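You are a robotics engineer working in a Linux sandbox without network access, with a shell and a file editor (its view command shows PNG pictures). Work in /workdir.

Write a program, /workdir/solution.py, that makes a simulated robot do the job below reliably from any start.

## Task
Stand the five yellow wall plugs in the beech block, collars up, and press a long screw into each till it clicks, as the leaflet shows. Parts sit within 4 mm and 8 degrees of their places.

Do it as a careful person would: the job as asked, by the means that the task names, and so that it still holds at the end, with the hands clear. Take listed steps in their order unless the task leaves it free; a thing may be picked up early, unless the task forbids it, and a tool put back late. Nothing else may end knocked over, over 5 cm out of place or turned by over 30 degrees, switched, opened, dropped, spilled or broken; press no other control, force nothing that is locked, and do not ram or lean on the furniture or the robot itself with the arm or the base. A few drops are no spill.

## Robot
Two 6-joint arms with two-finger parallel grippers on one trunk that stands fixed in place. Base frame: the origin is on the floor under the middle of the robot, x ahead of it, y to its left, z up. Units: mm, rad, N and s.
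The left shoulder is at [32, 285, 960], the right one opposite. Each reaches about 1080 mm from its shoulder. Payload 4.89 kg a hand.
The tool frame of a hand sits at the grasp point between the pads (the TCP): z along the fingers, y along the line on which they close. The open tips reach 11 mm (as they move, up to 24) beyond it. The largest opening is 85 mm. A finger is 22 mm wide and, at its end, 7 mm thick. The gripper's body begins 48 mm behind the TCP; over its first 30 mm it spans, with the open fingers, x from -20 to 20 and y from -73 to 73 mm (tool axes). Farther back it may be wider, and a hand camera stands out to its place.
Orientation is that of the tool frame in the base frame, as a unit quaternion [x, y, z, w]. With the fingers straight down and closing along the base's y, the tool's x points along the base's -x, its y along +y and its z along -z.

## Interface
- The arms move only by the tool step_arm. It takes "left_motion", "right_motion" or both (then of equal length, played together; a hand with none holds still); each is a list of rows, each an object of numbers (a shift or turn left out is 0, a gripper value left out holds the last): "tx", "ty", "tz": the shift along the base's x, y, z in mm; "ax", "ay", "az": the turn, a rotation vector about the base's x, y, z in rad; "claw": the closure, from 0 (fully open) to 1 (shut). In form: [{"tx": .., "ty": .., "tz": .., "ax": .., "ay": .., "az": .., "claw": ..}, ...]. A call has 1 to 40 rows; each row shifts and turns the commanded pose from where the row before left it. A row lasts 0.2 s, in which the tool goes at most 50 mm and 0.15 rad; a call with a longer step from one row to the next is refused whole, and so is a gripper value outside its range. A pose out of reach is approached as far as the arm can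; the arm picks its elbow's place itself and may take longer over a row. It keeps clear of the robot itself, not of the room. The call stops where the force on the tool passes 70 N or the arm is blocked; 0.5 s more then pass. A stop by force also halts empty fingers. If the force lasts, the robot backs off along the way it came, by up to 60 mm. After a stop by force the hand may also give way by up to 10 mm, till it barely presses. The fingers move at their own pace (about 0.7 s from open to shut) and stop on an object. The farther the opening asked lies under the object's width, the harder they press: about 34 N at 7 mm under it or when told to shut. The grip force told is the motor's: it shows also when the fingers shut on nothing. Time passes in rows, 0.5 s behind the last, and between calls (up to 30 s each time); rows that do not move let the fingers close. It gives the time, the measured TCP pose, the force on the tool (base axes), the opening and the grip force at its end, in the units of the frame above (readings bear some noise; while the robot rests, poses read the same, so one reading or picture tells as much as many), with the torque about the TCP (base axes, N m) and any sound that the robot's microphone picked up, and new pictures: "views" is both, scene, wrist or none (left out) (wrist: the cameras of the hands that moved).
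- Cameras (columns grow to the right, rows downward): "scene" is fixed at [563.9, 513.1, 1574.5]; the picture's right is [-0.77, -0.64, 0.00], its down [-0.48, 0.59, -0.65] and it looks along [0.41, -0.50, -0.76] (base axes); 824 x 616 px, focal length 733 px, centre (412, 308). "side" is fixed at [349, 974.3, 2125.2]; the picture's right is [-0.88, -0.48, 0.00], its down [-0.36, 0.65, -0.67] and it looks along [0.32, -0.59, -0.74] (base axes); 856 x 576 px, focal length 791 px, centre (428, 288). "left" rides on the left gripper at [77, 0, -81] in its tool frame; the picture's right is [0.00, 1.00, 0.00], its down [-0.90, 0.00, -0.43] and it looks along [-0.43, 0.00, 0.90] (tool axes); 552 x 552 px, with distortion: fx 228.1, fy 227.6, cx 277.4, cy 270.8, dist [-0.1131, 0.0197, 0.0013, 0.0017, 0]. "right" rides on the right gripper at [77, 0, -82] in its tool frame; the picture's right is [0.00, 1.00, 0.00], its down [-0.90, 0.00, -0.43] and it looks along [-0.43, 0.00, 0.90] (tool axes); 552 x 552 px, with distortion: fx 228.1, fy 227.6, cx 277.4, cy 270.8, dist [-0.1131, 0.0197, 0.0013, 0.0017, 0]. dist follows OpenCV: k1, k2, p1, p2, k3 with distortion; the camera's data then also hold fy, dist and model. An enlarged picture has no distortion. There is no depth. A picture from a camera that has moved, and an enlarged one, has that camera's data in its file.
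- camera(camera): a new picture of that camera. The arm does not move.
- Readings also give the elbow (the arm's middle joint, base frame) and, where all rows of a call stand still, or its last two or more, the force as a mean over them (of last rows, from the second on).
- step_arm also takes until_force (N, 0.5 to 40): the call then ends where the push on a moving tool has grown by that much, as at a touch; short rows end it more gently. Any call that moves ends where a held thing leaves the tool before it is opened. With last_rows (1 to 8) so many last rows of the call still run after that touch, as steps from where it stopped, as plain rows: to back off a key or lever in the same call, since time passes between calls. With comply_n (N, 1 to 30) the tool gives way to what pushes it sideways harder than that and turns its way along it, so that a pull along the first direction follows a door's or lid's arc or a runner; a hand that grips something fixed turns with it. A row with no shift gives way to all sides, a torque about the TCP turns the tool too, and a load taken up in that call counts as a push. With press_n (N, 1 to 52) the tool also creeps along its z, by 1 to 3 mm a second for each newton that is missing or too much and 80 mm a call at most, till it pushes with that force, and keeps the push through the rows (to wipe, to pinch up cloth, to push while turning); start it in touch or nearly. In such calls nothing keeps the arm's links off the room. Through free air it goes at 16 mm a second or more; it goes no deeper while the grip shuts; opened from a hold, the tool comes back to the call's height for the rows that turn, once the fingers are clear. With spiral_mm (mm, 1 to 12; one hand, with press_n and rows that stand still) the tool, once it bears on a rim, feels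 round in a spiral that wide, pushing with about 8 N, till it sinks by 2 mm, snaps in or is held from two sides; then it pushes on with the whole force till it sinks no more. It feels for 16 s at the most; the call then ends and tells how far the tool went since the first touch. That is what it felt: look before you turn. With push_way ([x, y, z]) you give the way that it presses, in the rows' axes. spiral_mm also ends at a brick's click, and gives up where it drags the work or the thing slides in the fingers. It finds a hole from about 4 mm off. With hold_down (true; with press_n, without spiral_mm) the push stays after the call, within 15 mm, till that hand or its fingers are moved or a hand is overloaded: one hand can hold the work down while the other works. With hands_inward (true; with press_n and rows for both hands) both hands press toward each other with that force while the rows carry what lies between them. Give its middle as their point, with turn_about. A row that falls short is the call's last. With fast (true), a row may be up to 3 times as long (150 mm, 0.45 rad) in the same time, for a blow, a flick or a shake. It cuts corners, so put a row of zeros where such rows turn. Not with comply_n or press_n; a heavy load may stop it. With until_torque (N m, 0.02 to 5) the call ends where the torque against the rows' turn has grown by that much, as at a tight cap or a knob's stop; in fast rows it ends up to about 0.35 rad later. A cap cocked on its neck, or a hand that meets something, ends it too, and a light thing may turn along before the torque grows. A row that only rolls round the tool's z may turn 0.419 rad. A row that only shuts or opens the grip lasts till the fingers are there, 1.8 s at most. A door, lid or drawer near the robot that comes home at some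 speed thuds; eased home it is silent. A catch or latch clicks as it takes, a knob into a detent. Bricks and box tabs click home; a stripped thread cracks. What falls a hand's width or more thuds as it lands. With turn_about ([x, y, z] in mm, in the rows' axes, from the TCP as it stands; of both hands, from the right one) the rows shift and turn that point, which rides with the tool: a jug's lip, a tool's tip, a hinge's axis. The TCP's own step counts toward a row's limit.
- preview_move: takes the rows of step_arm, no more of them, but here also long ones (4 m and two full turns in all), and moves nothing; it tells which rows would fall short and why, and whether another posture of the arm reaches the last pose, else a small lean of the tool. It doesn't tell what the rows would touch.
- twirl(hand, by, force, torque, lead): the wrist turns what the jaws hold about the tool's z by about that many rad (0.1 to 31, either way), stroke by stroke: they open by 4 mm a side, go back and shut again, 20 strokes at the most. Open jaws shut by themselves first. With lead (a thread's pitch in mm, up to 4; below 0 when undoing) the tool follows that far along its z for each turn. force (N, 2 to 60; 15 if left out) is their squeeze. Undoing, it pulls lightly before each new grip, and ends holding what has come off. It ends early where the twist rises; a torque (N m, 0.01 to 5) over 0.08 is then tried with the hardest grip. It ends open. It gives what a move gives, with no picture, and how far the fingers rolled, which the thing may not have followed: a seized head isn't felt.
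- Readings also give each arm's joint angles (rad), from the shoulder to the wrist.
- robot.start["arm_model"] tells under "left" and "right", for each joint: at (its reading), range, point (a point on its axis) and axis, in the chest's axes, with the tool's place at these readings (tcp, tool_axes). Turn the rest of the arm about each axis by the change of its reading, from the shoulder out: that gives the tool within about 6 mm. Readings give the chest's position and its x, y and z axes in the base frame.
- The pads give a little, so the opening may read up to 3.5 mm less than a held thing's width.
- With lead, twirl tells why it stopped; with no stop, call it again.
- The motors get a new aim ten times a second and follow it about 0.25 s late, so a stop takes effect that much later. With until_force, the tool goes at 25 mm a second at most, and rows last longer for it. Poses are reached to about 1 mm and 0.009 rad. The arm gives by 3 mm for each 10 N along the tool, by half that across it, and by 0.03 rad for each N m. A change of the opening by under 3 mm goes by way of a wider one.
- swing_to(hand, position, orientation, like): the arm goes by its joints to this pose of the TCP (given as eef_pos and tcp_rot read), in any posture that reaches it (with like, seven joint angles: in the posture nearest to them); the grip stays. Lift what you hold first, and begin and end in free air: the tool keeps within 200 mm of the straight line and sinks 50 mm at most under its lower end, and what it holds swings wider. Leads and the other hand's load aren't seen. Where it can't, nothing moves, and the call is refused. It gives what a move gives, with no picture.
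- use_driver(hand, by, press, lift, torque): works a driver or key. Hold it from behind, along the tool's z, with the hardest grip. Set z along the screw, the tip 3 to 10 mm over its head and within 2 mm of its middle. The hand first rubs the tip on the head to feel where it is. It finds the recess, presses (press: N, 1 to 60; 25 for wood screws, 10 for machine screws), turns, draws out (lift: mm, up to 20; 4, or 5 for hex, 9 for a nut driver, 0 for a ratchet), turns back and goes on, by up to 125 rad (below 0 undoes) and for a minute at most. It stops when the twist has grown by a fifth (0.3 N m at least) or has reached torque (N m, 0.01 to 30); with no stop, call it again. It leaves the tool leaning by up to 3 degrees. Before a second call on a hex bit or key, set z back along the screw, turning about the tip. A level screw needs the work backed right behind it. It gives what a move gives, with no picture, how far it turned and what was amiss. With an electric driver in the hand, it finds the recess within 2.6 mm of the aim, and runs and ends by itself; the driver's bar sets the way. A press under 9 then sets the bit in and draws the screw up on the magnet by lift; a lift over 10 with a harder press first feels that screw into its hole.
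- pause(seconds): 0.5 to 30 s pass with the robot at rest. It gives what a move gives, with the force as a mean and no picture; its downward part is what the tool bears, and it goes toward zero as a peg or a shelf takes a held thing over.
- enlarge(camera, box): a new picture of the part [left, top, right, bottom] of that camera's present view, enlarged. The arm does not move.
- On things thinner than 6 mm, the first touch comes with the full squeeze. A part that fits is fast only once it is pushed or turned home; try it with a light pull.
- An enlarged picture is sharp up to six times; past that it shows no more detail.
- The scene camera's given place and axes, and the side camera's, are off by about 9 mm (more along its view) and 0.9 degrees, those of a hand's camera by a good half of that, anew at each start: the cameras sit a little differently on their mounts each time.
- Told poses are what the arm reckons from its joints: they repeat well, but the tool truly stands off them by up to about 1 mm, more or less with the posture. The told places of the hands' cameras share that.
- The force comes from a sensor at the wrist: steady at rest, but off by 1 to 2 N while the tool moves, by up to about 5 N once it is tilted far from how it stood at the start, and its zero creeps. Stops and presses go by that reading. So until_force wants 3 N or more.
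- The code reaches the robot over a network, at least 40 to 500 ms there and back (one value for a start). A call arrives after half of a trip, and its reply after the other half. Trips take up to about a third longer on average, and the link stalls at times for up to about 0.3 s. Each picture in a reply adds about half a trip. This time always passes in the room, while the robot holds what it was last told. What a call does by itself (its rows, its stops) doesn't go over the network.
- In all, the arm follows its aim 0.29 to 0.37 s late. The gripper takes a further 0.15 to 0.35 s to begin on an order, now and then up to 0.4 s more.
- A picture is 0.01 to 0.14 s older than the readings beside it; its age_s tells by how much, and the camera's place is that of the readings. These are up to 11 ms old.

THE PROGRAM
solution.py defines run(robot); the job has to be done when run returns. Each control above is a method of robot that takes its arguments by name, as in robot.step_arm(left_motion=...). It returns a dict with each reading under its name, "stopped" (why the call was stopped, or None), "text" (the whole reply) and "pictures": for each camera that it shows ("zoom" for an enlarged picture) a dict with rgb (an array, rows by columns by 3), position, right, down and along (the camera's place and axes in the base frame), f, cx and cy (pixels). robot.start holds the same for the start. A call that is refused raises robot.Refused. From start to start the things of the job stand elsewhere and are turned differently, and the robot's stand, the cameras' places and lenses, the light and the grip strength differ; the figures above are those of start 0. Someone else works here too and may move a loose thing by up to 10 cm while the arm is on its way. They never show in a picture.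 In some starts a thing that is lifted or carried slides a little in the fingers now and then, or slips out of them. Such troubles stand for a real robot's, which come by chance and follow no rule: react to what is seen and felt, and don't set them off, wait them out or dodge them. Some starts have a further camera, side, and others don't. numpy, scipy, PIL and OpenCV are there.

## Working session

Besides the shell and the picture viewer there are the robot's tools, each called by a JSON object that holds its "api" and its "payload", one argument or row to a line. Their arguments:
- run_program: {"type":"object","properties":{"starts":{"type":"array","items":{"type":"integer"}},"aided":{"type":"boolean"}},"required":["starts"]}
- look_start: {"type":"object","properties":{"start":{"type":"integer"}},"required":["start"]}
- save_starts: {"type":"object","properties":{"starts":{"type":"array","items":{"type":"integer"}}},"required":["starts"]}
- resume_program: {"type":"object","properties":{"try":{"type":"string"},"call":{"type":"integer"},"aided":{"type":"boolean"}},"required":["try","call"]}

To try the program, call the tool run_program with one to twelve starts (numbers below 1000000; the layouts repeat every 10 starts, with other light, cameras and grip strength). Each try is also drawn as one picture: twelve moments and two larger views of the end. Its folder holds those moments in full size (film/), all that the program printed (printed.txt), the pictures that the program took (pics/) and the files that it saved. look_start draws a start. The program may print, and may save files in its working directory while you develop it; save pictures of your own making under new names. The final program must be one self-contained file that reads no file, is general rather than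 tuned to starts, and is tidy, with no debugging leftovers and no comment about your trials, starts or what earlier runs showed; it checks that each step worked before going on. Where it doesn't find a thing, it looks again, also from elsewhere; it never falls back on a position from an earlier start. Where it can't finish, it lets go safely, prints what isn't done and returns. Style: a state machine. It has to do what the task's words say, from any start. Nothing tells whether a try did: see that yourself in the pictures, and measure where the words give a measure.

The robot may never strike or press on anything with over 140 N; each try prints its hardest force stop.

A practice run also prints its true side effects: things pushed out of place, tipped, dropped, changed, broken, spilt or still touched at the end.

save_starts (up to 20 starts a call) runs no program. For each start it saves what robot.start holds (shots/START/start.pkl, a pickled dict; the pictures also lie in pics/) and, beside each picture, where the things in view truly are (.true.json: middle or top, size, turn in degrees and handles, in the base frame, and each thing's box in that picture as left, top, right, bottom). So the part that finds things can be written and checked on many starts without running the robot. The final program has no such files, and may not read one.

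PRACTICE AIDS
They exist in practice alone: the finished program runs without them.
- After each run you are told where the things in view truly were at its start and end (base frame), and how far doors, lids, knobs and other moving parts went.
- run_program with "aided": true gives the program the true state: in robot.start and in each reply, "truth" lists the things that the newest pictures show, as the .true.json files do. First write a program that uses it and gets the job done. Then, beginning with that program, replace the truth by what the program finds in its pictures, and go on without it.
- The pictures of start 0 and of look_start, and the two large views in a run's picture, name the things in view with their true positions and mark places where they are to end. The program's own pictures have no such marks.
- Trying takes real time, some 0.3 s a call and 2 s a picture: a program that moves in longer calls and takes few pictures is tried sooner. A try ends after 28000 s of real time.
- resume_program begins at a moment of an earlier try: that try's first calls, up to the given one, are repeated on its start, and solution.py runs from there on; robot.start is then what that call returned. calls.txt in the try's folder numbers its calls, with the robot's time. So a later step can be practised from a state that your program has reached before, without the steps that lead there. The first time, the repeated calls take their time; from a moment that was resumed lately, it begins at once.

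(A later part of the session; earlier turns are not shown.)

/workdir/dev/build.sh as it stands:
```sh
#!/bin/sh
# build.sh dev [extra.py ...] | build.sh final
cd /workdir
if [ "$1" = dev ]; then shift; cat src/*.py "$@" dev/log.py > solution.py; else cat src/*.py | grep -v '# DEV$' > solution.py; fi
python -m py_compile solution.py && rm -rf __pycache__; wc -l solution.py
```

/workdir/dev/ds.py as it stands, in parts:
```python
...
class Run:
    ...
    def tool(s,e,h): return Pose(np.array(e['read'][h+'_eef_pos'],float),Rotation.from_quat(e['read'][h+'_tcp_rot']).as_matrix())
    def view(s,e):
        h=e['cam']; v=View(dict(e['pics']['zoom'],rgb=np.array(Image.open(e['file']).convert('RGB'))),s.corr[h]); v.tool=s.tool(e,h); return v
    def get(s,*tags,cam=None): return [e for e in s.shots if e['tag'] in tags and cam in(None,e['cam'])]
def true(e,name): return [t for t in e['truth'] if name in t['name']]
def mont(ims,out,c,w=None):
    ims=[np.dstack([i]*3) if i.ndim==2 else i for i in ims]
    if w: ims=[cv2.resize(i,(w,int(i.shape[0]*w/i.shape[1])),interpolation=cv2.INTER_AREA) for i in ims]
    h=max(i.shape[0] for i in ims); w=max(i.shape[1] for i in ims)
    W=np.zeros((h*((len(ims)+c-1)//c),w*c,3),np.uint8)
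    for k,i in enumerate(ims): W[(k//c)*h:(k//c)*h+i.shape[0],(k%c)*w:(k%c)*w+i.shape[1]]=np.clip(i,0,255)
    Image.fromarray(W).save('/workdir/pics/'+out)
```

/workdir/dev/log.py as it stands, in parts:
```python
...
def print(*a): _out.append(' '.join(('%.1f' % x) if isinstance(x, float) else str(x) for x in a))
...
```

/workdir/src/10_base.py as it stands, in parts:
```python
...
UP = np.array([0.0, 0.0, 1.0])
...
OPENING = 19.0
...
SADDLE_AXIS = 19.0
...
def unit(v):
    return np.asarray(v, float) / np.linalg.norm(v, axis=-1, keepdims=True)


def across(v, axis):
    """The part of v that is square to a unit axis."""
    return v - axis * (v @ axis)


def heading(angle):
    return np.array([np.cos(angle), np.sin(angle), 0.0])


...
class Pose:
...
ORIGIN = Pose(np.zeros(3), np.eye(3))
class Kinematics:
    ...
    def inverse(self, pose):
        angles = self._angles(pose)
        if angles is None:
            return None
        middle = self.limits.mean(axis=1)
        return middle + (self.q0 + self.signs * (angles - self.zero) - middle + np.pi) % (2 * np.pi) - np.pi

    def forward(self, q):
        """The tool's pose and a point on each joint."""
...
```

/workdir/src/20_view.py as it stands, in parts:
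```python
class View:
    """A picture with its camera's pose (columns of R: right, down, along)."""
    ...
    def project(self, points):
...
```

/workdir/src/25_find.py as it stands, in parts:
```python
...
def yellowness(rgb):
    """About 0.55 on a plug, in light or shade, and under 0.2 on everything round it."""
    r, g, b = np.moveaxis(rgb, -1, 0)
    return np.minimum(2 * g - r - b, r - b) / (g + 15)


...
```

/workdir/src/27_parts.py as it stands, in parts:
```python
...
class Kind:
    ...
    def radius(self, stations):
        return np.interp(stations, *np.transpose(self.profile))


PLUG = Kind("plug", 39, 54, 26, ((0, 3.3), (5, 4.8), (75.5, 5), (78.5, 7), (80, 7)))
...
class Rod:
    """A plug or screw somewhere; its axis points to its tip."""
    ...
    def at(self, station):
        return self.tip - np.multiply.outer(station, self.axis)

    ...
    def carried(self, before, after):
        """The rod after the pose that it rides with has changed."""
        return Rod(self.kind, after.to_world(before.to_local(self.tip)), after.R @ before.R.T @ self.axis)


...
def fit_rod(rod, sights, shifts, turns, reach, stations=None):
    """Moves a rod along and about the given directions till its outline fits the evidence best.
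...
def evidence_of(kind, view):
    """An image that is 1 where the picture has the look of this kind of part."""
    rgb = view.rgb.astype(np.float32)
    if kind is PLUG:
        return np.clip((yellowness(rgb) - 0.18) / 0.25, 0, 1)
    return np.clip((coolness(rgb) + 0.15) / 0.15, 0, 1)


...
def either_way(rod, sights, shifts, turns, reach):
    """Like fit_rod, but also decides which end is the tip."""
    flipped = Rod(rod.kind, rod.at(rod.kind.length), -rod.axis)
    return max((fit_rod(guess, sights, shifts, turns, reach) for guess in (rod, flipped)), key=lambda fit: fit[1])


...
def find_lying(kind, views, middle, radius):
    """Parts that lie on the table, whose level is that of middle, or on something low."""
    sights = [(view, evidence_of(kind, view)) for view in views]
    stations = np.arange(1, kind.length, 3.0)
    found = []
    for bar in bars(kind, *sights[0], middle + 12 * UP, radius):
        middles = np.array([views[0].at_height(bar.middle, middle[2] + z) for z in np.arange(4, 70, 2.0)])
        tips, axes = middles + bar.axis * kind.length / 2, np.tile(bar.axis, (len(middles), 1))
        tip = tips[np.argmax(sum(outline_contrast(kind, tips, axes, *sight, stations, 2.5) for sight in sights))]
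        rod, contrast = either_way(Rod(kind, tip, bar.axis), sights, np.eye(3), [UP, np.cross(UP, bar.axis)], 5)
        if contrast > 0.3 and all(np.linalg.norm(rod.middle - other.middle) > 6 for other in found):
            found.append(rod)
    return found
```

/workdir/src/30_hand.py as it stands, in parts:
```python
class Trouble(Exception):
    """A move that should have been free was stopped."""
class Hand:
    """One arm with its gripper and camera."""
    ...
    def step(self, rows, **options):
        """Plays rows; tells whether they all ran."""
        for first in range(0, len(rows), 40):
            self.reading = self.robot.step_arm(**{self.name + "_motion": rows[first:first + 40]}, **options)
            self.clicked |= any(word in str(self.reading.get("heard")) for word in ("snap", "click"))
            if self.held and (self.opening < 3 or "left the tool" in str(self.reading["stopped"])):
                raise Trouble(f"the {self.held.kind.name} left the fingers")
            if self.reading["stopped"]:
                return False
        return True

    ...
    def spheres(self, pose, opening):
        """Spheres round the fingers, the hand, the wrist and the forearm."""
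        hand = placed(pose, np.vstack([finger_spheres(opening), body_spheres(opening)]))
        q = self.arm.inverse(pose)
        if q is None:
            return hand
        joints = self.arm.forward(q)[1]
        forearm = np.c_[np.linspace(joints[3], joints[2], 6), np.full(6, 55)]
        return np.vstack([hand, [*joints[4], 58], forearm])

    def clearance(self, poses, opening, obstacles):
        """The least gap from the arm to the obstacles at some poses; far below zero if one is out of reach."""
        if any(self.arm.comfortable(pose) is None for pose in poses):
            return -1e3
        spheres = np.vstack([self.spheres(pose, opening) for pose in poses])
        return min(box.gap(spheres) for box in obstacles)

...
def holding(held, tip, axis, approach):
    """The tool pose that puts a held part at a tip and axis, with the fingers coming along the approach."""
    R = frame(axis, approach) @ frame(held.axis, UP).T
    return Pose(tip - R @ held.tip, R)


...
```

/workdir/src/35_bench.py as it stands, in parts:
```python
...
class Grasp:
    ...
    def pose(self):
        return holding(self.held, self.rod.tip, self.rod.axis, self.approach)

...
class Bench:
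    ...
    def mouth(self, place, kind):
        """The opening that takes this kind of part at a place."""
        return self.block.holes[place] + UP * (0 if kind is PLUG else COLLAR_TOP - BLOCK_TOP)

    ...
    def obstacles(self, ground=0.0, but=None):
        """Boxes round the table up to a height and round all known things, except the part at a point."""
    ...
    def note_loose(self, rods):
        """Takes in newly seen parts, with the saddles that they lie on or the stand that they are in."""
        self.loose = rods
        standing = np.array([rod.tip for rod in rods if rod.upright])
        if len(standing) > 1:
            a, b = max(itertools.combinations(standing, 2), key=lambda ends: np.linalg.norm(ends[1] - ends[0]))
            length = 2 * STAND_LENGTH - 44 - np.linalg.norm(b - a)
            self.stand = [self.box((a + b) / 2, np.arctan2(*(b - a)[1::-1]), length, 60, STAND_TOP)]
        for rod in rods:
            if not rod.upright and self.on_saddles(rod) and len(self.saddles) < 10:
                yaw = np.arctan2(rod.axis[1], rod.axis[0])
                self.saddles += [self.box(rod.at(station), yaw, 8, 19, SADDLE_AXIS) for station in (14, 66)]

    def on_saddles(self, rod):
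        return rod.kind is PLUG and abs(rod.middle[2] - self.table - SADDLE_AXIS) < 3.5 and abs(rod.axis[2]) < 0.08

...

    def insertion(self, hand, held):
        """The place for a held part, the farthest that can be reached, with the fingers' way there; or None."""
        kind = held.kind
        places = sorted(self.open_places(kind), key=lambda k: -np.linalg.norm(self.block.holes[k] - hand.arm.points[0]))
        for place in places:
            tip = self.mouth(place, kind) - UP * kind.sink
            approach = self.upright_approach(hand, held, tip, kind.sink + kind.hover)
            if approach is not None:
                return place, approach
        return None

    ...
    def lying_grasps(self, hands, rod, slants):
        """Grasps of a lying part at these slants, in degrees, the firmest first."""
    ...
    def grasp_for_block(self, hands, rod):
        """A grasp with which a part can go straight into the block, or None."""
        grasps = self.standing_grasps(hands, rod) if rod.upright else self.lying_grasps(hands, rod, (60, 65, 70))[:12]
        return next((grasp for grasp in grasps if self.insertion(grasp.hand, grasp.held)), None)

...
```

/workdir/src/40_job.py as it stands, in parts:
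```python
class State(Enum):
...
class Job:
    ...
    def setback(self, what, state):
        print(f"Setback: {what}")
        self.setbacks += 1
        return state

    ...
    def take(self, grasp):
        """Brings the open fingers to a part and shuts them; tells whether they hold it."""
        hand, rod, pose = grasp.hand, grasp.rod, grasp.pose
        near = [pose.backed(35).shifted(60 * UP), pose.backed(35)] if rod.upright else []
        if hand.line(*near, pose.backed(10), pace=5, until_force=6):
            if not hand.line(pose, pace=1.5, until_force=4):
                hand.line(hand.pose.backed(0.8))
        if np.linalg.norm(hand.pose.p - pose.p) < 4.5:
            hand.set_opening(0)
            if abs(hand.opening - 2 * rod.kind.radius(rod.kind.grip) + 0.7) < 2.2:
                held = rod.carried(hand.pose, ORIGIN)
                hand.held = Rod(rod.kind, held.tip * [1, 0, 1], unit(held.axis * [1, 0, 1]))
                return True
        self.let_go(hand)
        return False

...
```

View /workdir/runs/008_start1/film.png

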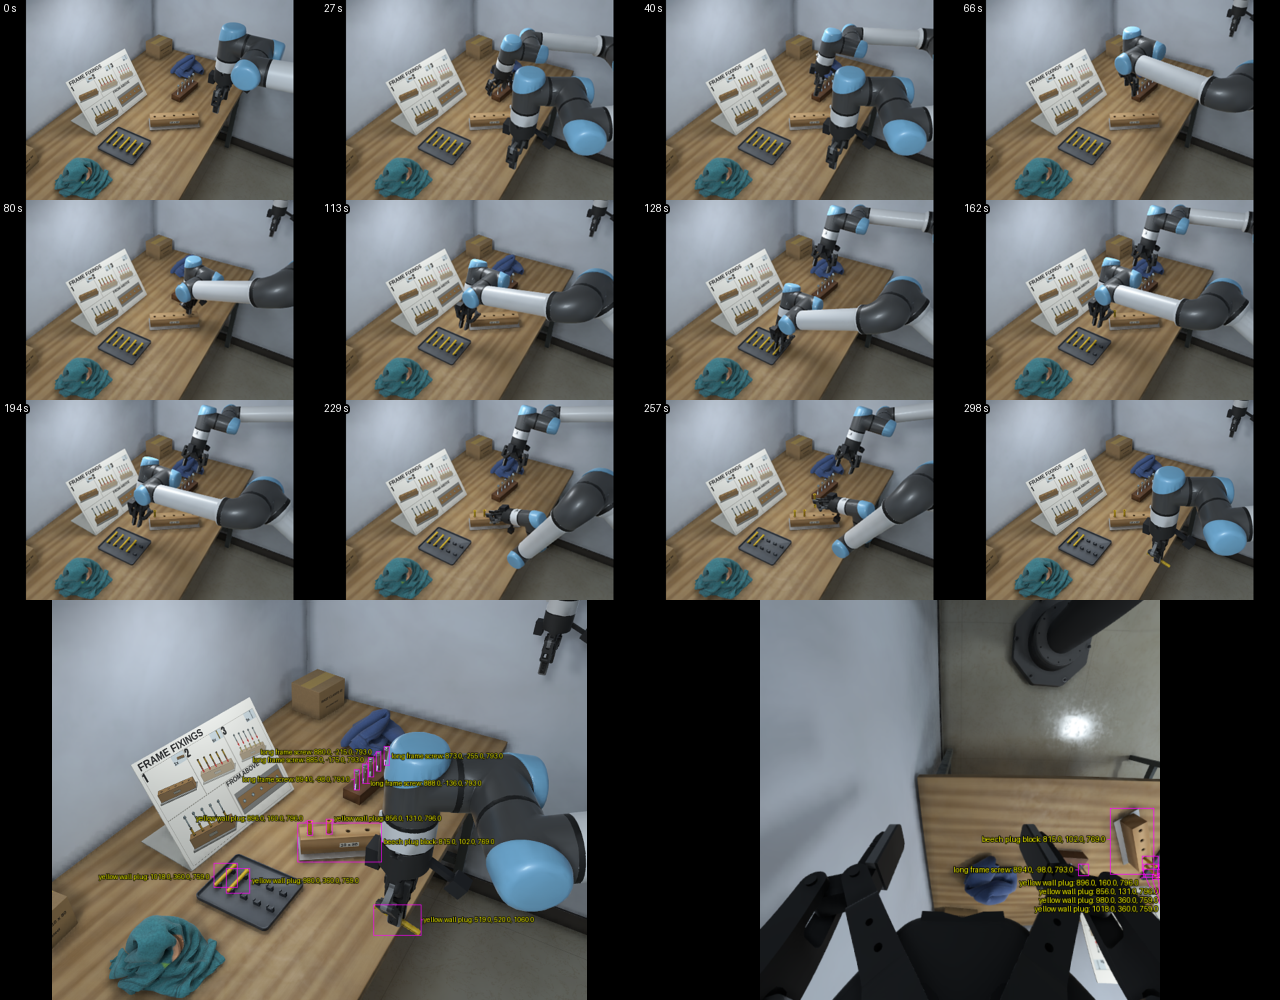

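```bash
cd /workdir/dev && python - <<'E'
s=open('ds.py').read()
s=s.replace("v=View(dict(e['pics']['zoom'],rgb=np.array(Image.open(e['file']).convert('RGB'))),s.corr[h])","v=View(dict(e['pics']['zoom'],rgb=np.array(Image.open(e['file']).convert('RGB'))),Pose(*e['corr'][h]) if e.get('corr') else s.corr[h])")
s+='''
class FakeRobot:
    def __init__(s,r):
        s.start=dict(r.start); s.start['pictures']={k:dict(p,rgb=np.zeros((552,552,3),np.uint8)) for k,p in r.start['pictures'].items()}
'''
open('ds.py','w').write(s)
E
cat > t1.py <<'E'
from ds import *
r=Run('/workdir/runs/008_start1'); h=Hand(FakeRobot(r),'left')
for e in r.log:
    if e['n'] in (50,51,77,78,96,97,98,99,100,101):
        P=r.tool(e,'left'); q=h.arm.inverse(P); J=h.arm.forward(q)[1]
        print(e['n'],P.p,'slant %.1f'%np.degrees(np.arccos(-P.R[2,2])),'J2',J[2],'J3',J[3],'J4',J[4],'J5',J[5],(e['stopped'] or '')[50:140])
print(r.start['arm_model']['left'])
for e in r.shots:
    if e['tag'] in('pick','find_parts'): print(e['n'],e['tag'],[t['centre'] for t in true(e,'wall plug')],[t['name'] for t in e['truth'] if 'tray' in t['name']])
for e in r.log:
    if 35<e['n']<43 or 63<e['n']<70 or 81<e['n']<89: print(e['n'],e['name'],e['read']['left_eef_pos'],e['read']['left_wrist_force'],e['read']['left_grip_width'])
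E
python t1.py
```

```text
50 [883.6 162.2 851.9] slant 62.9 J2 [ 413.59  361.27 1188.61] J3 [643.88 327.69 873.27] J4 [625.54 201.95 873.28] J5 [758.64 181.67 916.68] 
51 [883.5 162.  822. ] slant 63.1 J2 [ 426.31  357.99 1166.66] J3 [643.87 325.43 842.29] J4 [625.06 199.77 842.31] J5 [758.09 180.24 886.26] 
77 [843.7 133.3 851.8] slant 65.9 J2 [ 408.09  345.59 1192.45] J3 [610.44 306.53 859.08] J4 [586.35 181.77 859.09] J5 [716.15 157.22 909.68] 
78 [843.6 133.2 821.2] slant 66.4 J2 [ 422.44  343.13 1168.49] J3 [610.29 307.04 826.42] J4 [586.31 182.26 826.44] J5 [715.67 157.56 878.05] 
96 [796.2 107.  847.8] slant 74.8 J2 [ 416.49  327.51 1172.38] J3 [572.75 290.17 814.9 ] J4 [543.21 166.59 814.91] J5 [662.73 138.39 885.13] 
97 [793.7 107.1 852.5] slant 75.2 J2 [ 414.87  327.91 1175.24] J3 [570.63 290.69 817.52] J4 [541.09 167.11 817.54] J5 [660.01 138.84 888.73]  (forearm on something outside); the commanded pose is now the measured one
98 [792.8 106.9 852.6] slant 75.4 J2 [ 414.89  327.36 1174.97] J3 [569.91 290.08 816.95] J4 [540.19 166.54 816.96] J5 [658.97 138.44 888.47]  (forearm on something outside); the commanded pose is now the measured one
99 [794.4 107.2 843.3] slant 75.6 J2 [ 419.84  326.32 1166.12] J3 [571.5  289.93 806.56] J4 [541.84 166.37 806.58] J5 [660.36 138.53 878.6 ]  (forearm on something outside); the commanded pose is now the measured one
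100 [793.1 107.4 855. ] slant 76.0 J2 [ 415.27  327.51 1174.4 ] J3 [570.48 290.29 816.45] J4 [540.84 166.73 816.46] J5 [658.86 138.92 889.33] (forearm on something outside); the commanded pose is now the measured one
101 [792.7 107.9 854.4] slant 75.9 J2 [ 415.21  327.36 1174.43] J3 [569.94 290.19 816.26] J4 [540.24 166.64 816.28] J5 [658.43 139.04 888.95]  (forearm on something outside); the commanded pose is now the measured one
{'at': [0.03246, 0.0014, 0.0, 1.67831, 1.68005, 1.5708, 0.03246], 'range': [[-2.96706, 2.96706], [-1.65806, 1.95477], [0.0, 0.0], [0.03491, 2.86234], [-1.15192, 4.76475], [-2.96706, 2.96706], [-3.05433, 3.05433]], 'point': [[60.0, 420.0, 0.0], [55.5, 282.1, 0.0], [55.5, 282.1, 0.0], [60.4, 413.0, 425.0], [449.8, 400.4, 382.4], [445.7, 273.4, 382.4], [545.7, 270.2, 282.4]], 'axis': [[0.0, 0.0, -1.0], [0.0324, 0.9995, 0.0], [0.0, 0.0, 0.0], [0.0324, 0.9995, 0.0], [-0.0324, -0.9995, 0.0], [0.9995, -0.0324, 0.0002], [-0.0002, 0.0001, 1.0]], 'slides': [False, False, False, False, False, False, False], 'tcp': [545.7, 270.2, 140.3], 'tool_axes': [[-1.0, 0.0, -0.0002], [0.0, 1.0, -0.0001], [0.0002, -0.0001, -1.0]]}
31 find_parts [[869.0, 360.0, 759.0], [907.0, 360.0, 759.0], [945.0, 360.0, 759.0], [983.0, 360.0, 759.0], [1021.0, 360.0, 759.0]] ['grey plug tray']
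33 find_parts [[869.0, 360.0, 759.0], [907.0, 360.0, 759.0], [945.0, 360.0, 759.0], [983.0, 360.0, 759.0], [1021.0, 360.0, 759.0]] ['grey plug tray']
35 find_parts [[869.0, 360.0, 759.0], [907.0, 360.0, 759.0], [945.0, 360.0, 759.0], [983.0, 360.0, 759.0], [1021.0, 360.0, 759.0]] ['grey plug tray']
38 pick [[869.0, 360.0, 759.0], [907.0, 360.0, 759.0], [945.0, 360.0, 759.0], [983.0, 360.0, 759.0], [1021.0, 360.0, 759.0]] ['grey plug tray']
57 pick [[896.0, 160.0, 796.0], [907.0, 360.0, 759.0], [945.0, 360.0, 759.0], [983.0, 360.0, 759.0], [1021.0, 360.0, 759.0]] ['grey plug tray']
59 find_parts [[896.0, 160.0, 796.0], [907.0, 360.0, 759.0], [945.0, 360.0, 759.0], [983.0, 360.0, 759.0], [1021.0, 360.0, 759.0]] ['grey plug tray']
61 find_parts [[896.0, 160.0, 796.0], [907.0, 360.0, 759.0], [945.0, 360.0, 759.0], [983.0, 360.0, 759.0], [1021.0, 360.0, 759.0]] ['grey plug tray']
63 find_parts [[896.0, 160.0, 796.0], [907.0, 360.0, 759.0], [945.0, 360.0, 759.0], [983.0, 360.0, 759.0], [1021.0, 360.0, 759.0]] ['grey plug tray']
65 pick [[896.0, 160.0, 796.0], [907.0, 360.0, 759.0], [945.0, 360.0, 759.0], [983.0, 360.0, 759.0], [1021.0, 360.0, 759.0]] ['grey plug tray']
84 pick [[896.0, 160.0, 796.0], [856.0, 131.0, 796.0], [944.0, 360.0, 759.0], [982.0, 360.0, 759.0], [1020.0, 360.0, 759.0]] ['grey plug tray']
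36 step_arm [867.6, 299.9, 870.8] [-1.3, 0.7, -1.0] 19.4
37 step_arm [867.6, 300.3, 870.8] [-1.9, 0.0, -1.3] 19.4
38 enlarge [867.6, 300.3, 870.8] [-1.9, 0.0, -1.3] 19.4
39 step_arm [869.7, 343.6, 780.9] [-1.6, 0.5, -0.6] 19.4
40 step_arm [869.2, 349.4, 772.4] [-1.5, 0.2, -0.5] 19.4
41 step_arm [869.1, 349.3, 772.4] [-1.6, 0.3, -0.5] 10.1
42 step_arm [869.0, 349.5, 797.5] [-1.1, 0.6, -1.2] 10.1
64 step_arm [905.3, 302.3, 873.5] [-1.2, 0.3, -0.1] 19.1
65 enlarge [905.3, 302.3, 873.5] [-1.2, 0.3, -0.1] 19.1
66 step_arm [907.0, 344.2, 782.7] [-1.3, 0.6, -0.1] 19.1
67 step_arm [906.1, 349.1, 772.9] [-1.2, 0.8, -0.5] 19.1
68 step_arm [906.1, 349.1, 773.0] [-0.9, 0.7, -0.6] 10.1
69 step_arm [906.5, 349.3, 798.0] [-1.4, 0.5, -0.8] 10.1
82 step_arm [943.0, 325.5, 884.1] [-0.7, 0.2, -0.1] 19.4
83 step_arm [943.0, 325.4, 883.6] [-0.9, 0.4, -0.1] 19.4
84 enlarge [943.0, 325.4, 883.6] [-0.9, 0.4, -0.1] 19.4
85 step_arm [943.1, 350.9, 786.6] [-0.9, 0.1, 0.5] 19.4
86 step_arm [942.8, 353.5, 777.9] [-0.9, 0.6, 0.2] 19.4
87 step_arm [942.8, 353.5, 778.0] [-1.1, 0.6, 0.6] 10.1
88 step_arm [943.2, 353.5, 803.1] [-1.4, 0.2, -0.2] 10.1
```

```bash
cd /workdir/dev && cat >> ds.py <<'E'
def draw(v,rods,z=2,img=None):
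    im=cv2.resize(v.rgb if img is None else np.dstack([img*255]*3).astype(np.uint8),None,fx=z,fy=z,interpolation=cv2.INTER_CUBIC)
    for rod in rods:
        s=np.array([p[0] for p in rod.kind.profile]); n=unit(np.cross(rod.axis,rod.tip-v.pose.p)); R=rod.kind.radius(s)[:,None]
        px=v.project(np.vstack([rod.at(s)+R*n,(rod.at(s)-R*n)[::-1]]))*z-0.5
        cv2.polylines(im,[np.round(px*16).astype(np.int32)],True,(255,0,0),1,cv2.LINE_AA,4)
    return im
def crop(v,im,p,half,z=2):
    c=(v.project(p)*z).astype(int); im=cv2.copyMakeBorder(im,half,half,half,half,0); c=np.clip(c,0,552*z)
    return im[c[1]:c[1]+2*half,c[0]:c[0]+2*half]
E
cat > t2.py <<'E'
from ds import *
r=Run('/workdir/runs/008_start1'); vs=[r.view(e) for e in r.get('find_parts')[:3]]
rods=find_lying(PLUG,vs,np.array([880,300,740.]),250)
for x in rods: print(x.middle,x.axis)
ims=[crop(v,draw(v,rods,3),np.array([945,360,759.]),280,3) for v in vs]
tr=[Rod(PLUG,np.array([869+38*k,400,759.]),heading(np.pi/2)) for k in range(5)]
ims+=[crop(v,draw(v,tr,3,evidence_of(PLUG,v)),np.array([945,360,759.]),280,3) for v in vs]
mont(ims,'a.png',3)
E
python t2.py
```

```text
[868.7  360.2  757.88] [ 0.01  1.   -0.06]
[907.34 360.43 756.37] [ 0.01  1.   -0.04]
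[945.63 360.19 756.37] [ 0.01  1.   -0.02]
[1021.25  360.48  757.75] [ 0.05  1.   -0.08]
[983.35 360.41 757.13] [ 0.03  1.   -0.08]
```

View /workdir/pics/a.png

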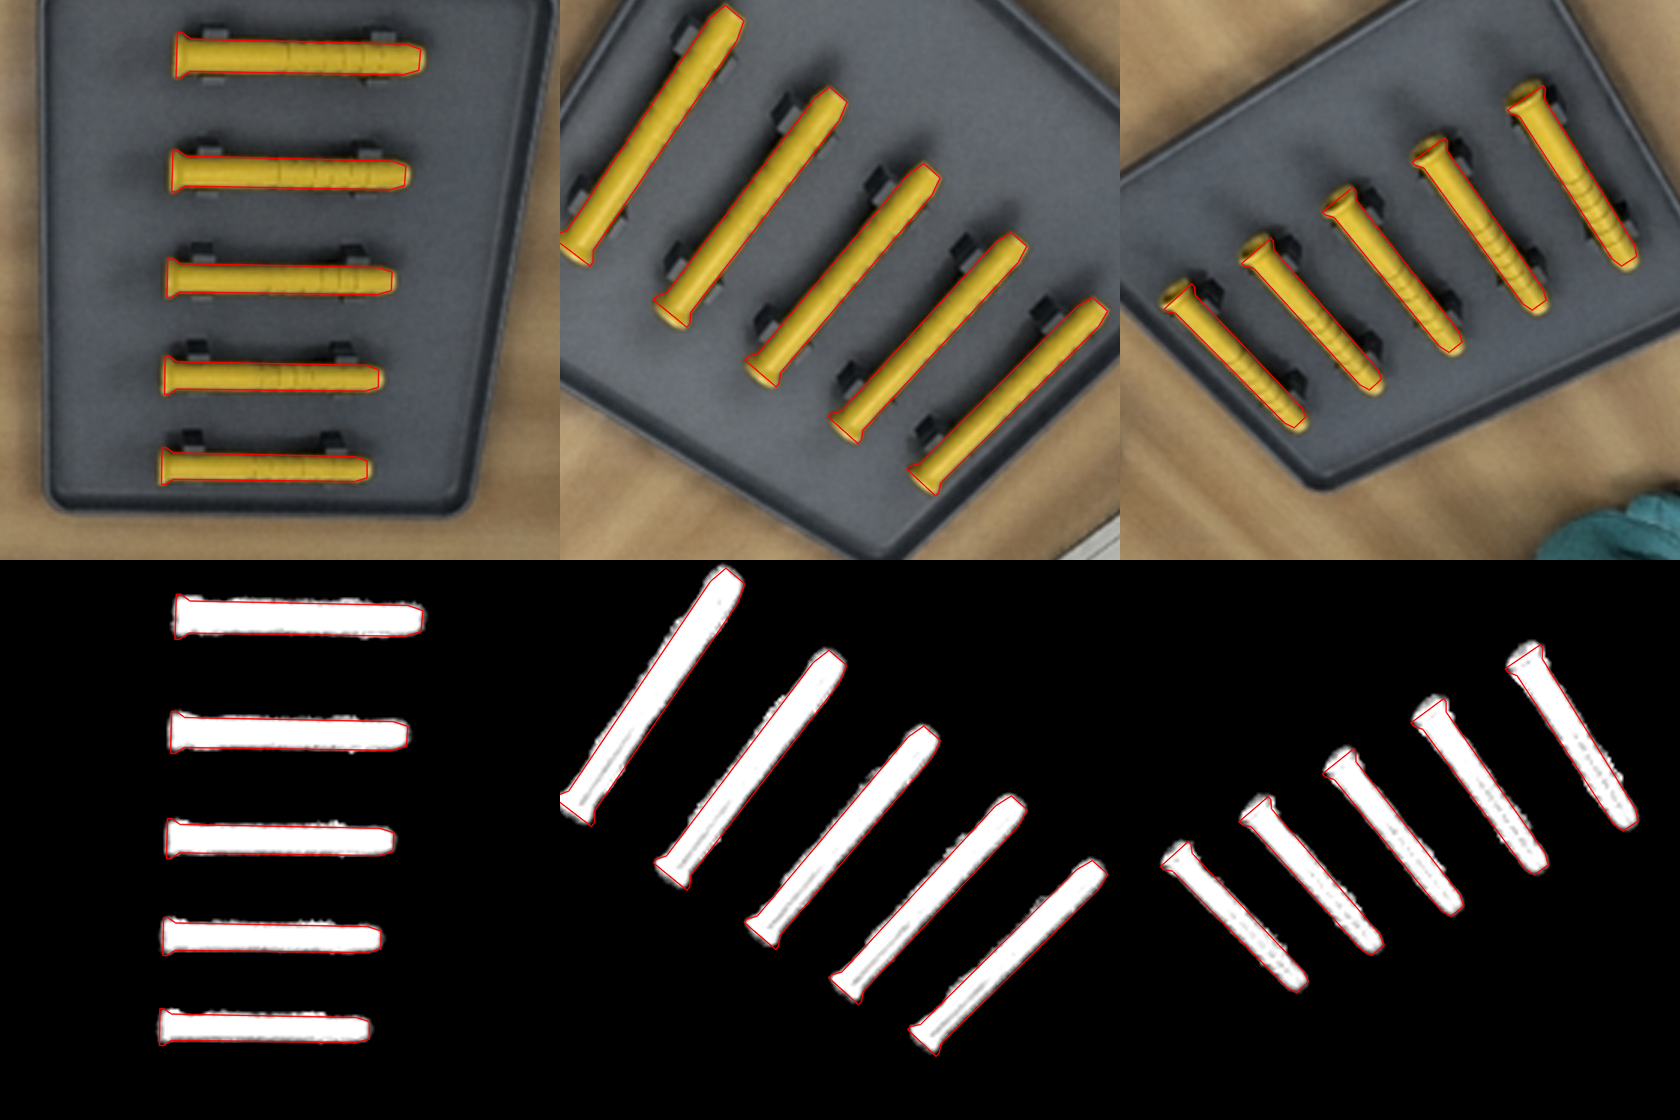

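```bash
cd /workdir && python - <<'E'
s=open('src/27_parts.py').read()
s=s.replace('''        return np.clip((yellowness(rgb) - 0.18) / 0.25, 0, 1)
''','''        hue = np.clip((yellowness(rgb) - 0.15) / 0.15, 0, 1)
        glow = np.maximum(yellowness(rgb), 0) * (rgb[..., 1] + 15)
        return hue * np.minimum(glow / (0.8 * ndimage.maximum_filter(glow, 7) + 1), 1)
''')
s=s.replace('''        if contrast > 0.3 and all(''','''        if abs(rod.axis[2]) < 0.13:
            level = unit(across(rod.axis, UP))
            rod, contrast = fit_rod(Rod(kind, rod.middle + level * kind.length / 2, level), sights, np.eye(3), [UP], 2)
        if contrast > 0.3 and all(''')
open('src/27_parts.py','w').write(s)

s=open('src/30_hand.py').read()
s=s.replace("return np.vstack([hand, [*joints[4], 58], forearm])","return np.vstack([hand, np.c_[joints[3:5], [76, 66]], forearm])")
open('src/30_hand.py','w').write(s)

s=open('src/35_bench.py').read()
s=s.replace("self.lying_grasps(hands, rod, (60, 65, 70))[:12]","self.lying_grasps(hands, rod, (55, 60, 65))[:12]")
s=s.replace('''        self.loose = rods
''','''        self.loose = rods
        for rod in filter(self.on_saddles, rods):
            rod.tip[2] = self.table + SADDLE_AXIS
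''')
s=s.replace("if not rod.upright and self.on_saddles(rod) and len","if self.on_saddles(rod) and len")
s=s.replace("< 3.5 and abs(rod.axis[2]) < 0.08","< 3.5 and abs(rod.axis[2]) < 0.01")
s=s.replace('''    def insertion(self, hand, held):''','''    def fits(self, hand, held, place, approach):
        """Whether the arm stays clear when a held part goes in at a place."""
        tip = self.mouth(place, held.kind) - UP * held.kind.sink
        return hand.clearance([holding(held, tip, -UP, approach)], OPENING, self.obstacles(but=tip)) > -1

    def insertion(self, hand, held):''')
open('src/35_bench.py','w').write(s)

s=open('src/40_job.py').read()
s=s.replace('''.carried(hand.pose, ORIGIN)
        return State.INSERT
''','''.carried(hand.pose, ORIGIN)
            if not self.bench.fits(hand, hand.held, self.place, self.approach):
                return self.setback(f"the {kind.name} has shifted too far for this way in", State.CARRY)
        return State.INSERT
''')
open('src/40_job.py','w').write(s)

s=open('src/30_hand.py').read()
s=s.replace('''            if self.reading["stopped"]:
                return False
''','''            if "blocked" in str(self.reading["stopped"]):
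                raise Trouble(f"the {self.name} arm was blocked")
            if self.reading["stopped"]:
                return False
''')
open('src/30_hand.py','w').write(s)
E
cd dev; python t2.py; cat > t3.py <<'E'
from ds import *
r=Run('/workdir/runs/008_start1')
for e in r.get('pick'):
    v=r.view(e); t=min([t for t in true(e,'wall plug') if t['tilt']>80],key=lambda t:t['centre'][0]); c=np.array(t['centre'])
    rod,con=either_way(Rod(PLUG,c+[2,42,0],heading(1.6)),[(v,evidence_of(PLUG,v))],np.eye(3)[:2],[UP],8); print(rod.middle-c,rod.axis,con)
E
python t3.py; ./build.sh dev
```

```text
[868.92 360.03 757.37] [0. 1. 0.]
[907.34 360.16 757.01] [-0.  1.  0.]
[945.51 360.12 757.13] [-0.  1.  0.]
[983.54 360.18 757.51] [-0.  1.  0.]
[1021.49  360.19  757.63] [-0.  1.  0.]
[ 0.12 -0.77  0.  ] [-0.  1.  0.] 0.8460438
[-0.58 -0.65  0.  ] [-0.  1.  0.] 0.843523
[-0.7  -0.78  0.  ] [-0.  1.  0.] 0.8455508
[-0.83 -0.52  0.  ] [-0.  1.  0.] 0.8500225
1364 solution.py
```

{"api": "run_program", "payload": {
  "starts": [1],
  "aided": true
}}

```text
start 1: the program ran to its end; ended at 1225 s after 405 calls; force stops 3, the hardest at 108 N; side effects: none; picture: runs/009_start1/film.png
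truly, at the start (base frame, mm): beech plug block middle [815.0, 102.0, 769.0], turned -145.0 degrees; yellow wall plug middle [869.0, 360.0, 759.0], turned -1.0 degrees; yellow wall plug middle [907.0, 360.0, 759.0], turned -1.0 degrees; yellow wall plug middle [945.0, 360.0, 759.0], turned -1.0 degrees; yellow wall plug middle [983.0, 360.0, 759.0], turned -1.0 degrees; yellow wall plug middle [1021.0, 360.0, 759.0], turned -1.0 degrees; long frame screw middle [894.0, -98.0, 793.0], turned -97.0 degrees; long frame screw middle [888.0, -136.0, 793.0], turned -74.0 degrees; long frame screw middle [885.0, -175.0, 793.0], turned -51.0 degrees; long frame screw middle [880.0, -215.0, 793.0], turned -28.0 degrees; long frame screw middle [873.0, -255.0, 793.0], turned -5.0 degrees
truly, at the end (base frame, mm): beech plug block middle [815.0, 102.0, 769.0], turned -145.0 degrees; yellow wall plug middle [946.0, 111.0, 751.0], turned -154.0 degrees; yellow wall plug middle [855.0, 131.0, 796.0], turned -4.0 degrees; yellow wall plug middle [814.0, 102.0, 796.0], turned -5.0 degrees; yellow wall plug middle [773.0, 74.0, 796.0], turned -14.0 degrees; yellow wall plug middle [733.0, 44.0, 796.0], turned -28.0 degrees; long frame screw middle [896.0, -96.0, 793.0], turned -98.0 degrees; long frame screw middle [888.0, -136.0, 793.0], turned -75.0 degrees; long frame screw middle [883.0, -176.0, 792.0], turned -51.0 degrees; long frame screw middle [878.0, -215.0, 792.0], turned -29.0 degrees; long frame screw middle [855.0, 131.0, 854.0], turned -53.0 degrees
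Setback: the plug is not where it was | Setback: the plug is not where it was | Setback: the plug is not where it was | Setback: the plug is not where it was | Setback: the plug is not where it was | Not done: 1 of the plugs and 4 of the screws are not in place.
```

```bash
cd /workdir && cat $(ls -d runs/* | tail -1)/out.txt | cut -c1-170
```

```text
FIND_BLOCK n=0 t=0.0
  block [816.9 107.3 796.4] 35.5 [None, None, None, None, None]
CALIBRATE n=2 t=4.8
   [28] heard=None stop=stopped in row 9 (left hand): the force on the tool changed 
  block [814.5 102.3 797.9] 35.4 [None, None, None, None, None]
CHOOSE n=29 t=83.6
FIND_PARTS n=29 t=83.6
  parts [868.9 360.1 758.9][ 0 10  0] [907.1 360.3 758.9][ 0 10  0] [945.4 360.3 758.9][ 0 10  0] [983.5 360.5 758.9][ 0 10  0] [1021.6  360.5  758.9][ 0 10  0]
CHOOSE n=35 t=99.7
PICK n=35 t=99.7
CARRY n=42 t=133.1
ALIGN n=44 t=141.2
  align [ 0.4 -0.1 -0.4] tip [-0.6  0.1 -0.9] tilt -0.4 c 0.68
  align [ 0.4 -0.1 -0.4] tip [-0.1  0.   0.4] tilt 0.4 c 0.62
INSERT n=49 t=146.3
  sunk 26.9 [-0.2 -0.4  0. ] False
VERIFY n=53 t=155.3
  verify [ 0.4 -0.6  0. ]
CHOOSE n=54 t=155.3
PICK n=54 t=155.3
CARRY n=61 t=175.5
ALIGN n=63 t=183.5
  align [ 0.6 -0.1 -1.1] tip [-0.4  0.1 -0.6] tilt -0.3 c 0.79
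  align [ 0.6 -0.1 -1.1] tip [-0.1  0.  -0.1] tilt 0.1 c 0.63
INSERT n=68 t=188.7
  sunk 25.3 [-0.3  0.1  0.2] False
VERIFY n=72 t=198.2
  verify [-0.1 -1.4  0. ]
CHOOSE n=73 t=198.2
PICK n=73 t=198.2
CARRY n=80 t=218.4
ALIGN n=82 t=226.2
  align [ 0.4 -0.1 -0.5] tip [-0.4  0.1 -0.9] tilt -0.3 c 0.75
  align [ 0.4 -0.1 -0.5] tip [ 0.2 -0.   0.1] tilt -0.3 c 0.62
INSERT n=87 t=231.8
  sunk 25.4 [ 0.4 -0.7  0.6] False
VERIFY n=91 t=240.9
  verify [-0.6 -0.6  0. ]
CHOOSE n=92 t=240.9
PICK n=92 t=240.9
CARRY n=99 t=260.3
ALIGN n=101 t=267.9
  align [ 0.3 -0.1 -0.4] tip [-0.4  0.1 -1. ] tilt -0.1 c 0.78
  align [ 0.3 -0.1 -0.4] tip [ 0.2 -0.1  0.3] tilt -0.4 c 0.60
INSERT n=106 t=273.3
  sunk 25.7 [0.3 0.  0.1] False
VERIFY n=110 t=283.2
  verify [-0.5 -0.1  0. ]
CHOOSE n=111 t=283.2
PICK n=111 t=283.2
CARRY n=118 t=302.8
ALIGN n=120 t=310.2
  align [ 0.1 -0.  -0.6] tip [-0.3  0.1 -0.5] tilt -0.4 c 0.78
  align [ 0.1 -0.  -0.6] tip [-0.1  0.  -0. ] tilt 0.2 c 0.64
INSERT n=125 t=315.4
  sunk 26.2 [-0.3 -0.3  0.6] False
VERIFY n=129 t=324.6
  verify [-0.8 -0.9  0. ]
CHOOSE n=130 t=324.6
INSPECT n=130 t=324.6
  block [813.8 102.  797.9] 35.6 ['p', 'p', 'p', 'p', 'p']
CHOOSE n=136 t=339.9
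FIND_PARTS n=136 t=339.9
  parts [ 871.7 -253.3  792.4][  0   0 -10] [ 880.9 -213.   792.4][  0   0 -10] [ 886.2 -174.1  792.4][  0   0 -10] [ 886.8 -135.2  792.4][  0   0 -10] [893.7 -97.8 792.4
CHOOSE n=143 t=361.8
PICK n=143 t=361.8
CARRY n=150 t=385.9
ALIGN n=152 t=392.3
  align [-0.3 -0.1 -1.3] tip [-2.2 -0.6 -1.6] tilt -0.2 c 0.60
  align [-0.3 -0.1 -1.3] tip [-0.  -0.  -0.1] tilt 0.4 c 0.55
INSERT n=157 t=398.3
Setback: the screw does not go in
CARRY n=160 t=406.5
Setback: the mouth is not where it was
INSPECT n=163 t=410.4
Setback: the block is not where it was
  block [813.8 102.  797.9] 35.6 ['p', 'p', 'p', 'p', 'p']
FIND_BLOCK n=169 t=420.7
   [178] heard=None stop=stopped in row 9 (right hand): the force on the tool passed 
Setback: the left hand was stopped on its way
RECOVER n=178 t=439.6
INSPECT n=178 t=439.6
Setback: the block is not where it was
  block [813.8 102.  797.9] 35.6 ['p', 'p', 'p', 'p', 'p']
FIND_BLOCK n=184 t=446.9
   [193] heard=None stop=stopped in row 12 (right hand): the force on the tool passed
Setback: the left hand was stopped on its way
RECOVER n=193 t=463.7
INSPECT n=193 t=463.7
Setback: the block is not where it was
  block [813.8 102.  797.9] 35.6 ['p', 'p', 'p', 'p', 'p']
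FIND_BLOCK n=199 t=471.8
   [218] heard=None stop=stopped in row 23 (right hand): the force on the tool passed
Setback: the left hand was stopped on its way
RECOVER n=218 t=523.0
INSPECT n=218 t=523.0
  block [813.8 102.  797.9] 35.6 ['p', 'p', 'p', 'p', None]
CHOOSE n=224 t=532.0
CARRY n=224 t=532.0
ALIGN n=227 t=537.1
  align [ 0.  -0.  -1.2] tip [0.5 0.2 1.5] tilt -2.5 c 0.55
  align [-0.   0.  -1.2] tip [-1.6 -0.6 -3.8] tilt 3.5 c 0.56
INSERT n=233 t=549.1
   [236] heard=snap stop=
  sunk 29.2 [ 0.1 -0.3 12.7] True
VERIFY n=238 t=562.4
  verify [ 1.7 -2.8  0. ]
CHOOSE n=239 t=562.4
INSPECT n=239 t=562.4
Setback: place 3 does not look right
  block [813.8 102.  797.9] 35.6 ['p', None, 'p', 's', None]
RESEAT n=245 t=576.2
INSPECT n=253 t=613.0
  block [813.9 101.5 797.9] 34.7 ['p', 'p', 'p', 's', None]
CHOOSE n=260 t=633.9
FIND_PARTS n=260 t=633.9
  parts [815.   79.3 812. ][ 0 10  0] [815.3  73.7 806.5][ 0 10  0] [947.7 109.6 748.9][ 4 -9  0]
CHOOSE n=266 t=649.7
PICK n=266 t=649.7
Setback: the plug is not where it was
FIND_PARTS n=268 t=666.8
  parts [814.7  79.  812. ][ 0 10  0] [814.9  74.1 807.2][ 0 10  0] [947.3 110.2 749.9][ 4 -9  0]
CHOOSE n=274 t=683.5
PICK n=274 t=683.5
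Setback: the plug is not where it was
FIND_PARTS n=276 t=699.6
  parts [814.5  80.2 813.7][ 0 10  0] [814.9  73.  806.7][ 0 10  0] [947.1 110.2 750.4][ 4 -9  0]
CHOOSE n=282 t=715.9
PICK n=282 t=715.9
Setback: the plug is not where it was
FIND_PARTS n=284 t=730.8
  parts [814.2  79.5 812.6][ 0 10  0] [814.5  74.9 808.1][ 0 10  0] [947.  110.  750.7][ 4 -9  0]
CHOOSE n=290 t=747.4
PICK n=290 t=747.4
Setback: the plug is not where it was
FIND_PARTS n=292 t=763.9
  parts [814.9  82.2 808. ][  0 -10   0] [815.   76.7 813.2][  0 -10   0] [815.1  76.4 804.3][  0 -10   0] [947.  110.4 750.2][ 4 -9  0]
CHOOSE n=298 t=780.7
PICK n=298 t=780.7
Setback: the plug is not where it was
FIND_PARTS n=301 t=800.3
  parts [946.9 110.4 750.6][ 4 -9  0]
CHOOSE n=307 t=816.9
PICK n=307 t=816.9
Setback: the plug is not where it was
FIND_PARTS n=309 t=829.8
  parts [814.7  78.7 811.5][ 0 10  0] [947.1 110.3 750.4][ 4 -9  0]
CHOOSE n=315 t=846.5
PICK n=315 t=846.5
Setback: the plug is not where it was
FIND_PARTS n=318 t=869.3
  parts [814.8  77.9 810.8][ 0 10  0] [815.1  73.  806.3][ 0 10  0] [950.6 102.3 750.4][-4  9  0]
CHOOSE n=324 t=885.8
PICK n=324 t=885.8
Setback: the plug is not where it was
FIND_PARTS n=326 t=900.4
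  parts [947.2 110.  750.2][ 4 -9  0]
CHOOSE n=332 t=916.8
PICK n=332 t=916.8
Setback: the plug is not where it was
FIND_PARTS n=335 t=935.8
  parts [815.4  74.7 811. ][  0 -10   0] [947.8 109.8 748.6][ 4 -9  0]
CHOOSE n=341 t=952.3
PICK n=341 t=952.3
Setback: the plug is not where it was
FIND_PARTS n=343 t=964.2
  parts [814.3  81.4 814.2][ 0 10  0] [814.8  74.2 807.2][ 0 10  0] [950.7 102.  750.7][-4  9  0]
CHOOSE n=349 t=980.8
PICK n=349 t=980.8
Setback: the plug is not where it was
FIND_PARTS n=352 t=1004.1
  parts [947.3 110.  749.9][ 4 -9  0]
CHOOSE n=358 t=1020.7
PICK n=358 t=1020.7
Setback: the plug is not where it was
FIND_PARTS n=361 t=1040.0
  parts [814.6  79.3 812.4][ 0 10  0] [814.8  73.7 806.7][ 0 10  0] [950.4 102.3 752.2][-4  9  0]
CHOOSE n=367 t=1056.6
PICK n=367 t=1056.6
Setback: the plug is not where it was
FIND_PARTS n=370 t=1078.7
  parts [814.4  74.9 808.1][ 0 10  0] [947.1 110.4 750.4][ 4 -9  0]
CHOOSE n=376 t=1095.2
PICK n=376 t=1095.2
Setback: the plug is not where it was
FIND_PARTS n=378 t=1111.5
  parts [947.1 110.1 750.3][ 4 -9  0]
CHOOSE n=384 t=1128.6
PICK n=384 t=1128.6
Setback: the plug is not where it was
FIND_PARTS n=387 t=1148.1
  parts [946.4 110.6 751.8][ 4 -9  0]
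CHOOSE n=393 t=1164.6
PICK n=393 t=1164.6
Setback: the plug is not where it was
FIND_PARTS n=395 t=1178.2
  parts [814.1  80.5 812.9][ 0 10  0] [814.3  76.1 808.7][ 0 10  0] [947.  110.3 750.2][ 4 -9  0]
CHOOSE n=401 t=1194.9
PICK n=401 t=1194.9
Setback: the plug is not where it was
FINISH n=404 t=1217.0
Not done: 1 of the plugs and 4 of the screws are not in place.
```

```bash
cd /workdir/dev && cat > t1.py <<'E'
from ds import *
r=Run('/workdir/runs/009_start1')
for e in r.log:
    if 155<e['n']<164 or 232<e['n']<238: print(e['n'],e['name'],e['read']['right_eef_pos'],e['read']['right_wrist_force'],e['read']['right_grip_width'],e['heard'],[t['centre'] for t in true(e,'wall plug') if t['centre'][0]>880] if e['truth'] else '')
es=[e for e in r.shots if e['n'] in (152,153,155,157,162,169,239,308,309)]
print([e['n'] for e in es])
mont([r.view(e).rgb for e in es],'a.png',4,400)
E
python t1.py
```

```text
156 step_arm [888.1, 157.2, 913.4] [2.9, -1.7, -0.7] 6.5 None 
157 enlarge [888.1, 157.2, 913.4] [2.9, -1.7, -0.7] 6.5 None [[896.0, 160.0, 796.0]]
158 step_arm [886.7, 157.9, 911.0] [2.8, -2.1, -0.9] 6.5 None 
159 step_arm [887.4, 156.8, 899.4] [3.1, -1.6, 0.9] 6.5 None 
160 step_arm [887.7, 156.7, 976.5] [3.0, -1.4, -1.3] 6.5 None 
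161 step_arm [885.7, 157.6, 978.1] [3.2, -2.0, -1.5] 6.5 None 
162 enlarge [885.7, 157.6, 978.1] [3.2, -2.0, -1.5] 6.5 None [[895.0, 159.0, 875.0]]
163 step_arm [888.1, 156.9, 977.2] [3.3, -1.9, -0.8] 6.5 None 
233 enlarge [849.1, 128.9, 912.0] [2.9, -2.3, -1.1] 6.5 None [[946.0, 111.0, 751.0]]
234 step_arm [844.9, 127.6, 913.5] [2.9, -1.7, -0.9] 6.5 None 
235 step_arm [846.9, 127.7, 900.5] [3.0, -1.8, 1.1] 6.5 None 
236 step_arm [845.4, 127.8, 881.3] [3.0, -2.0, 11.8] 6.5 snap 
237 step_arm [845.2, 127.6, 881.7] [3.3, -1.9, -0.9] 20.2 None 
[152, 153, 155, 157, 162, 169, 239, 309]
```

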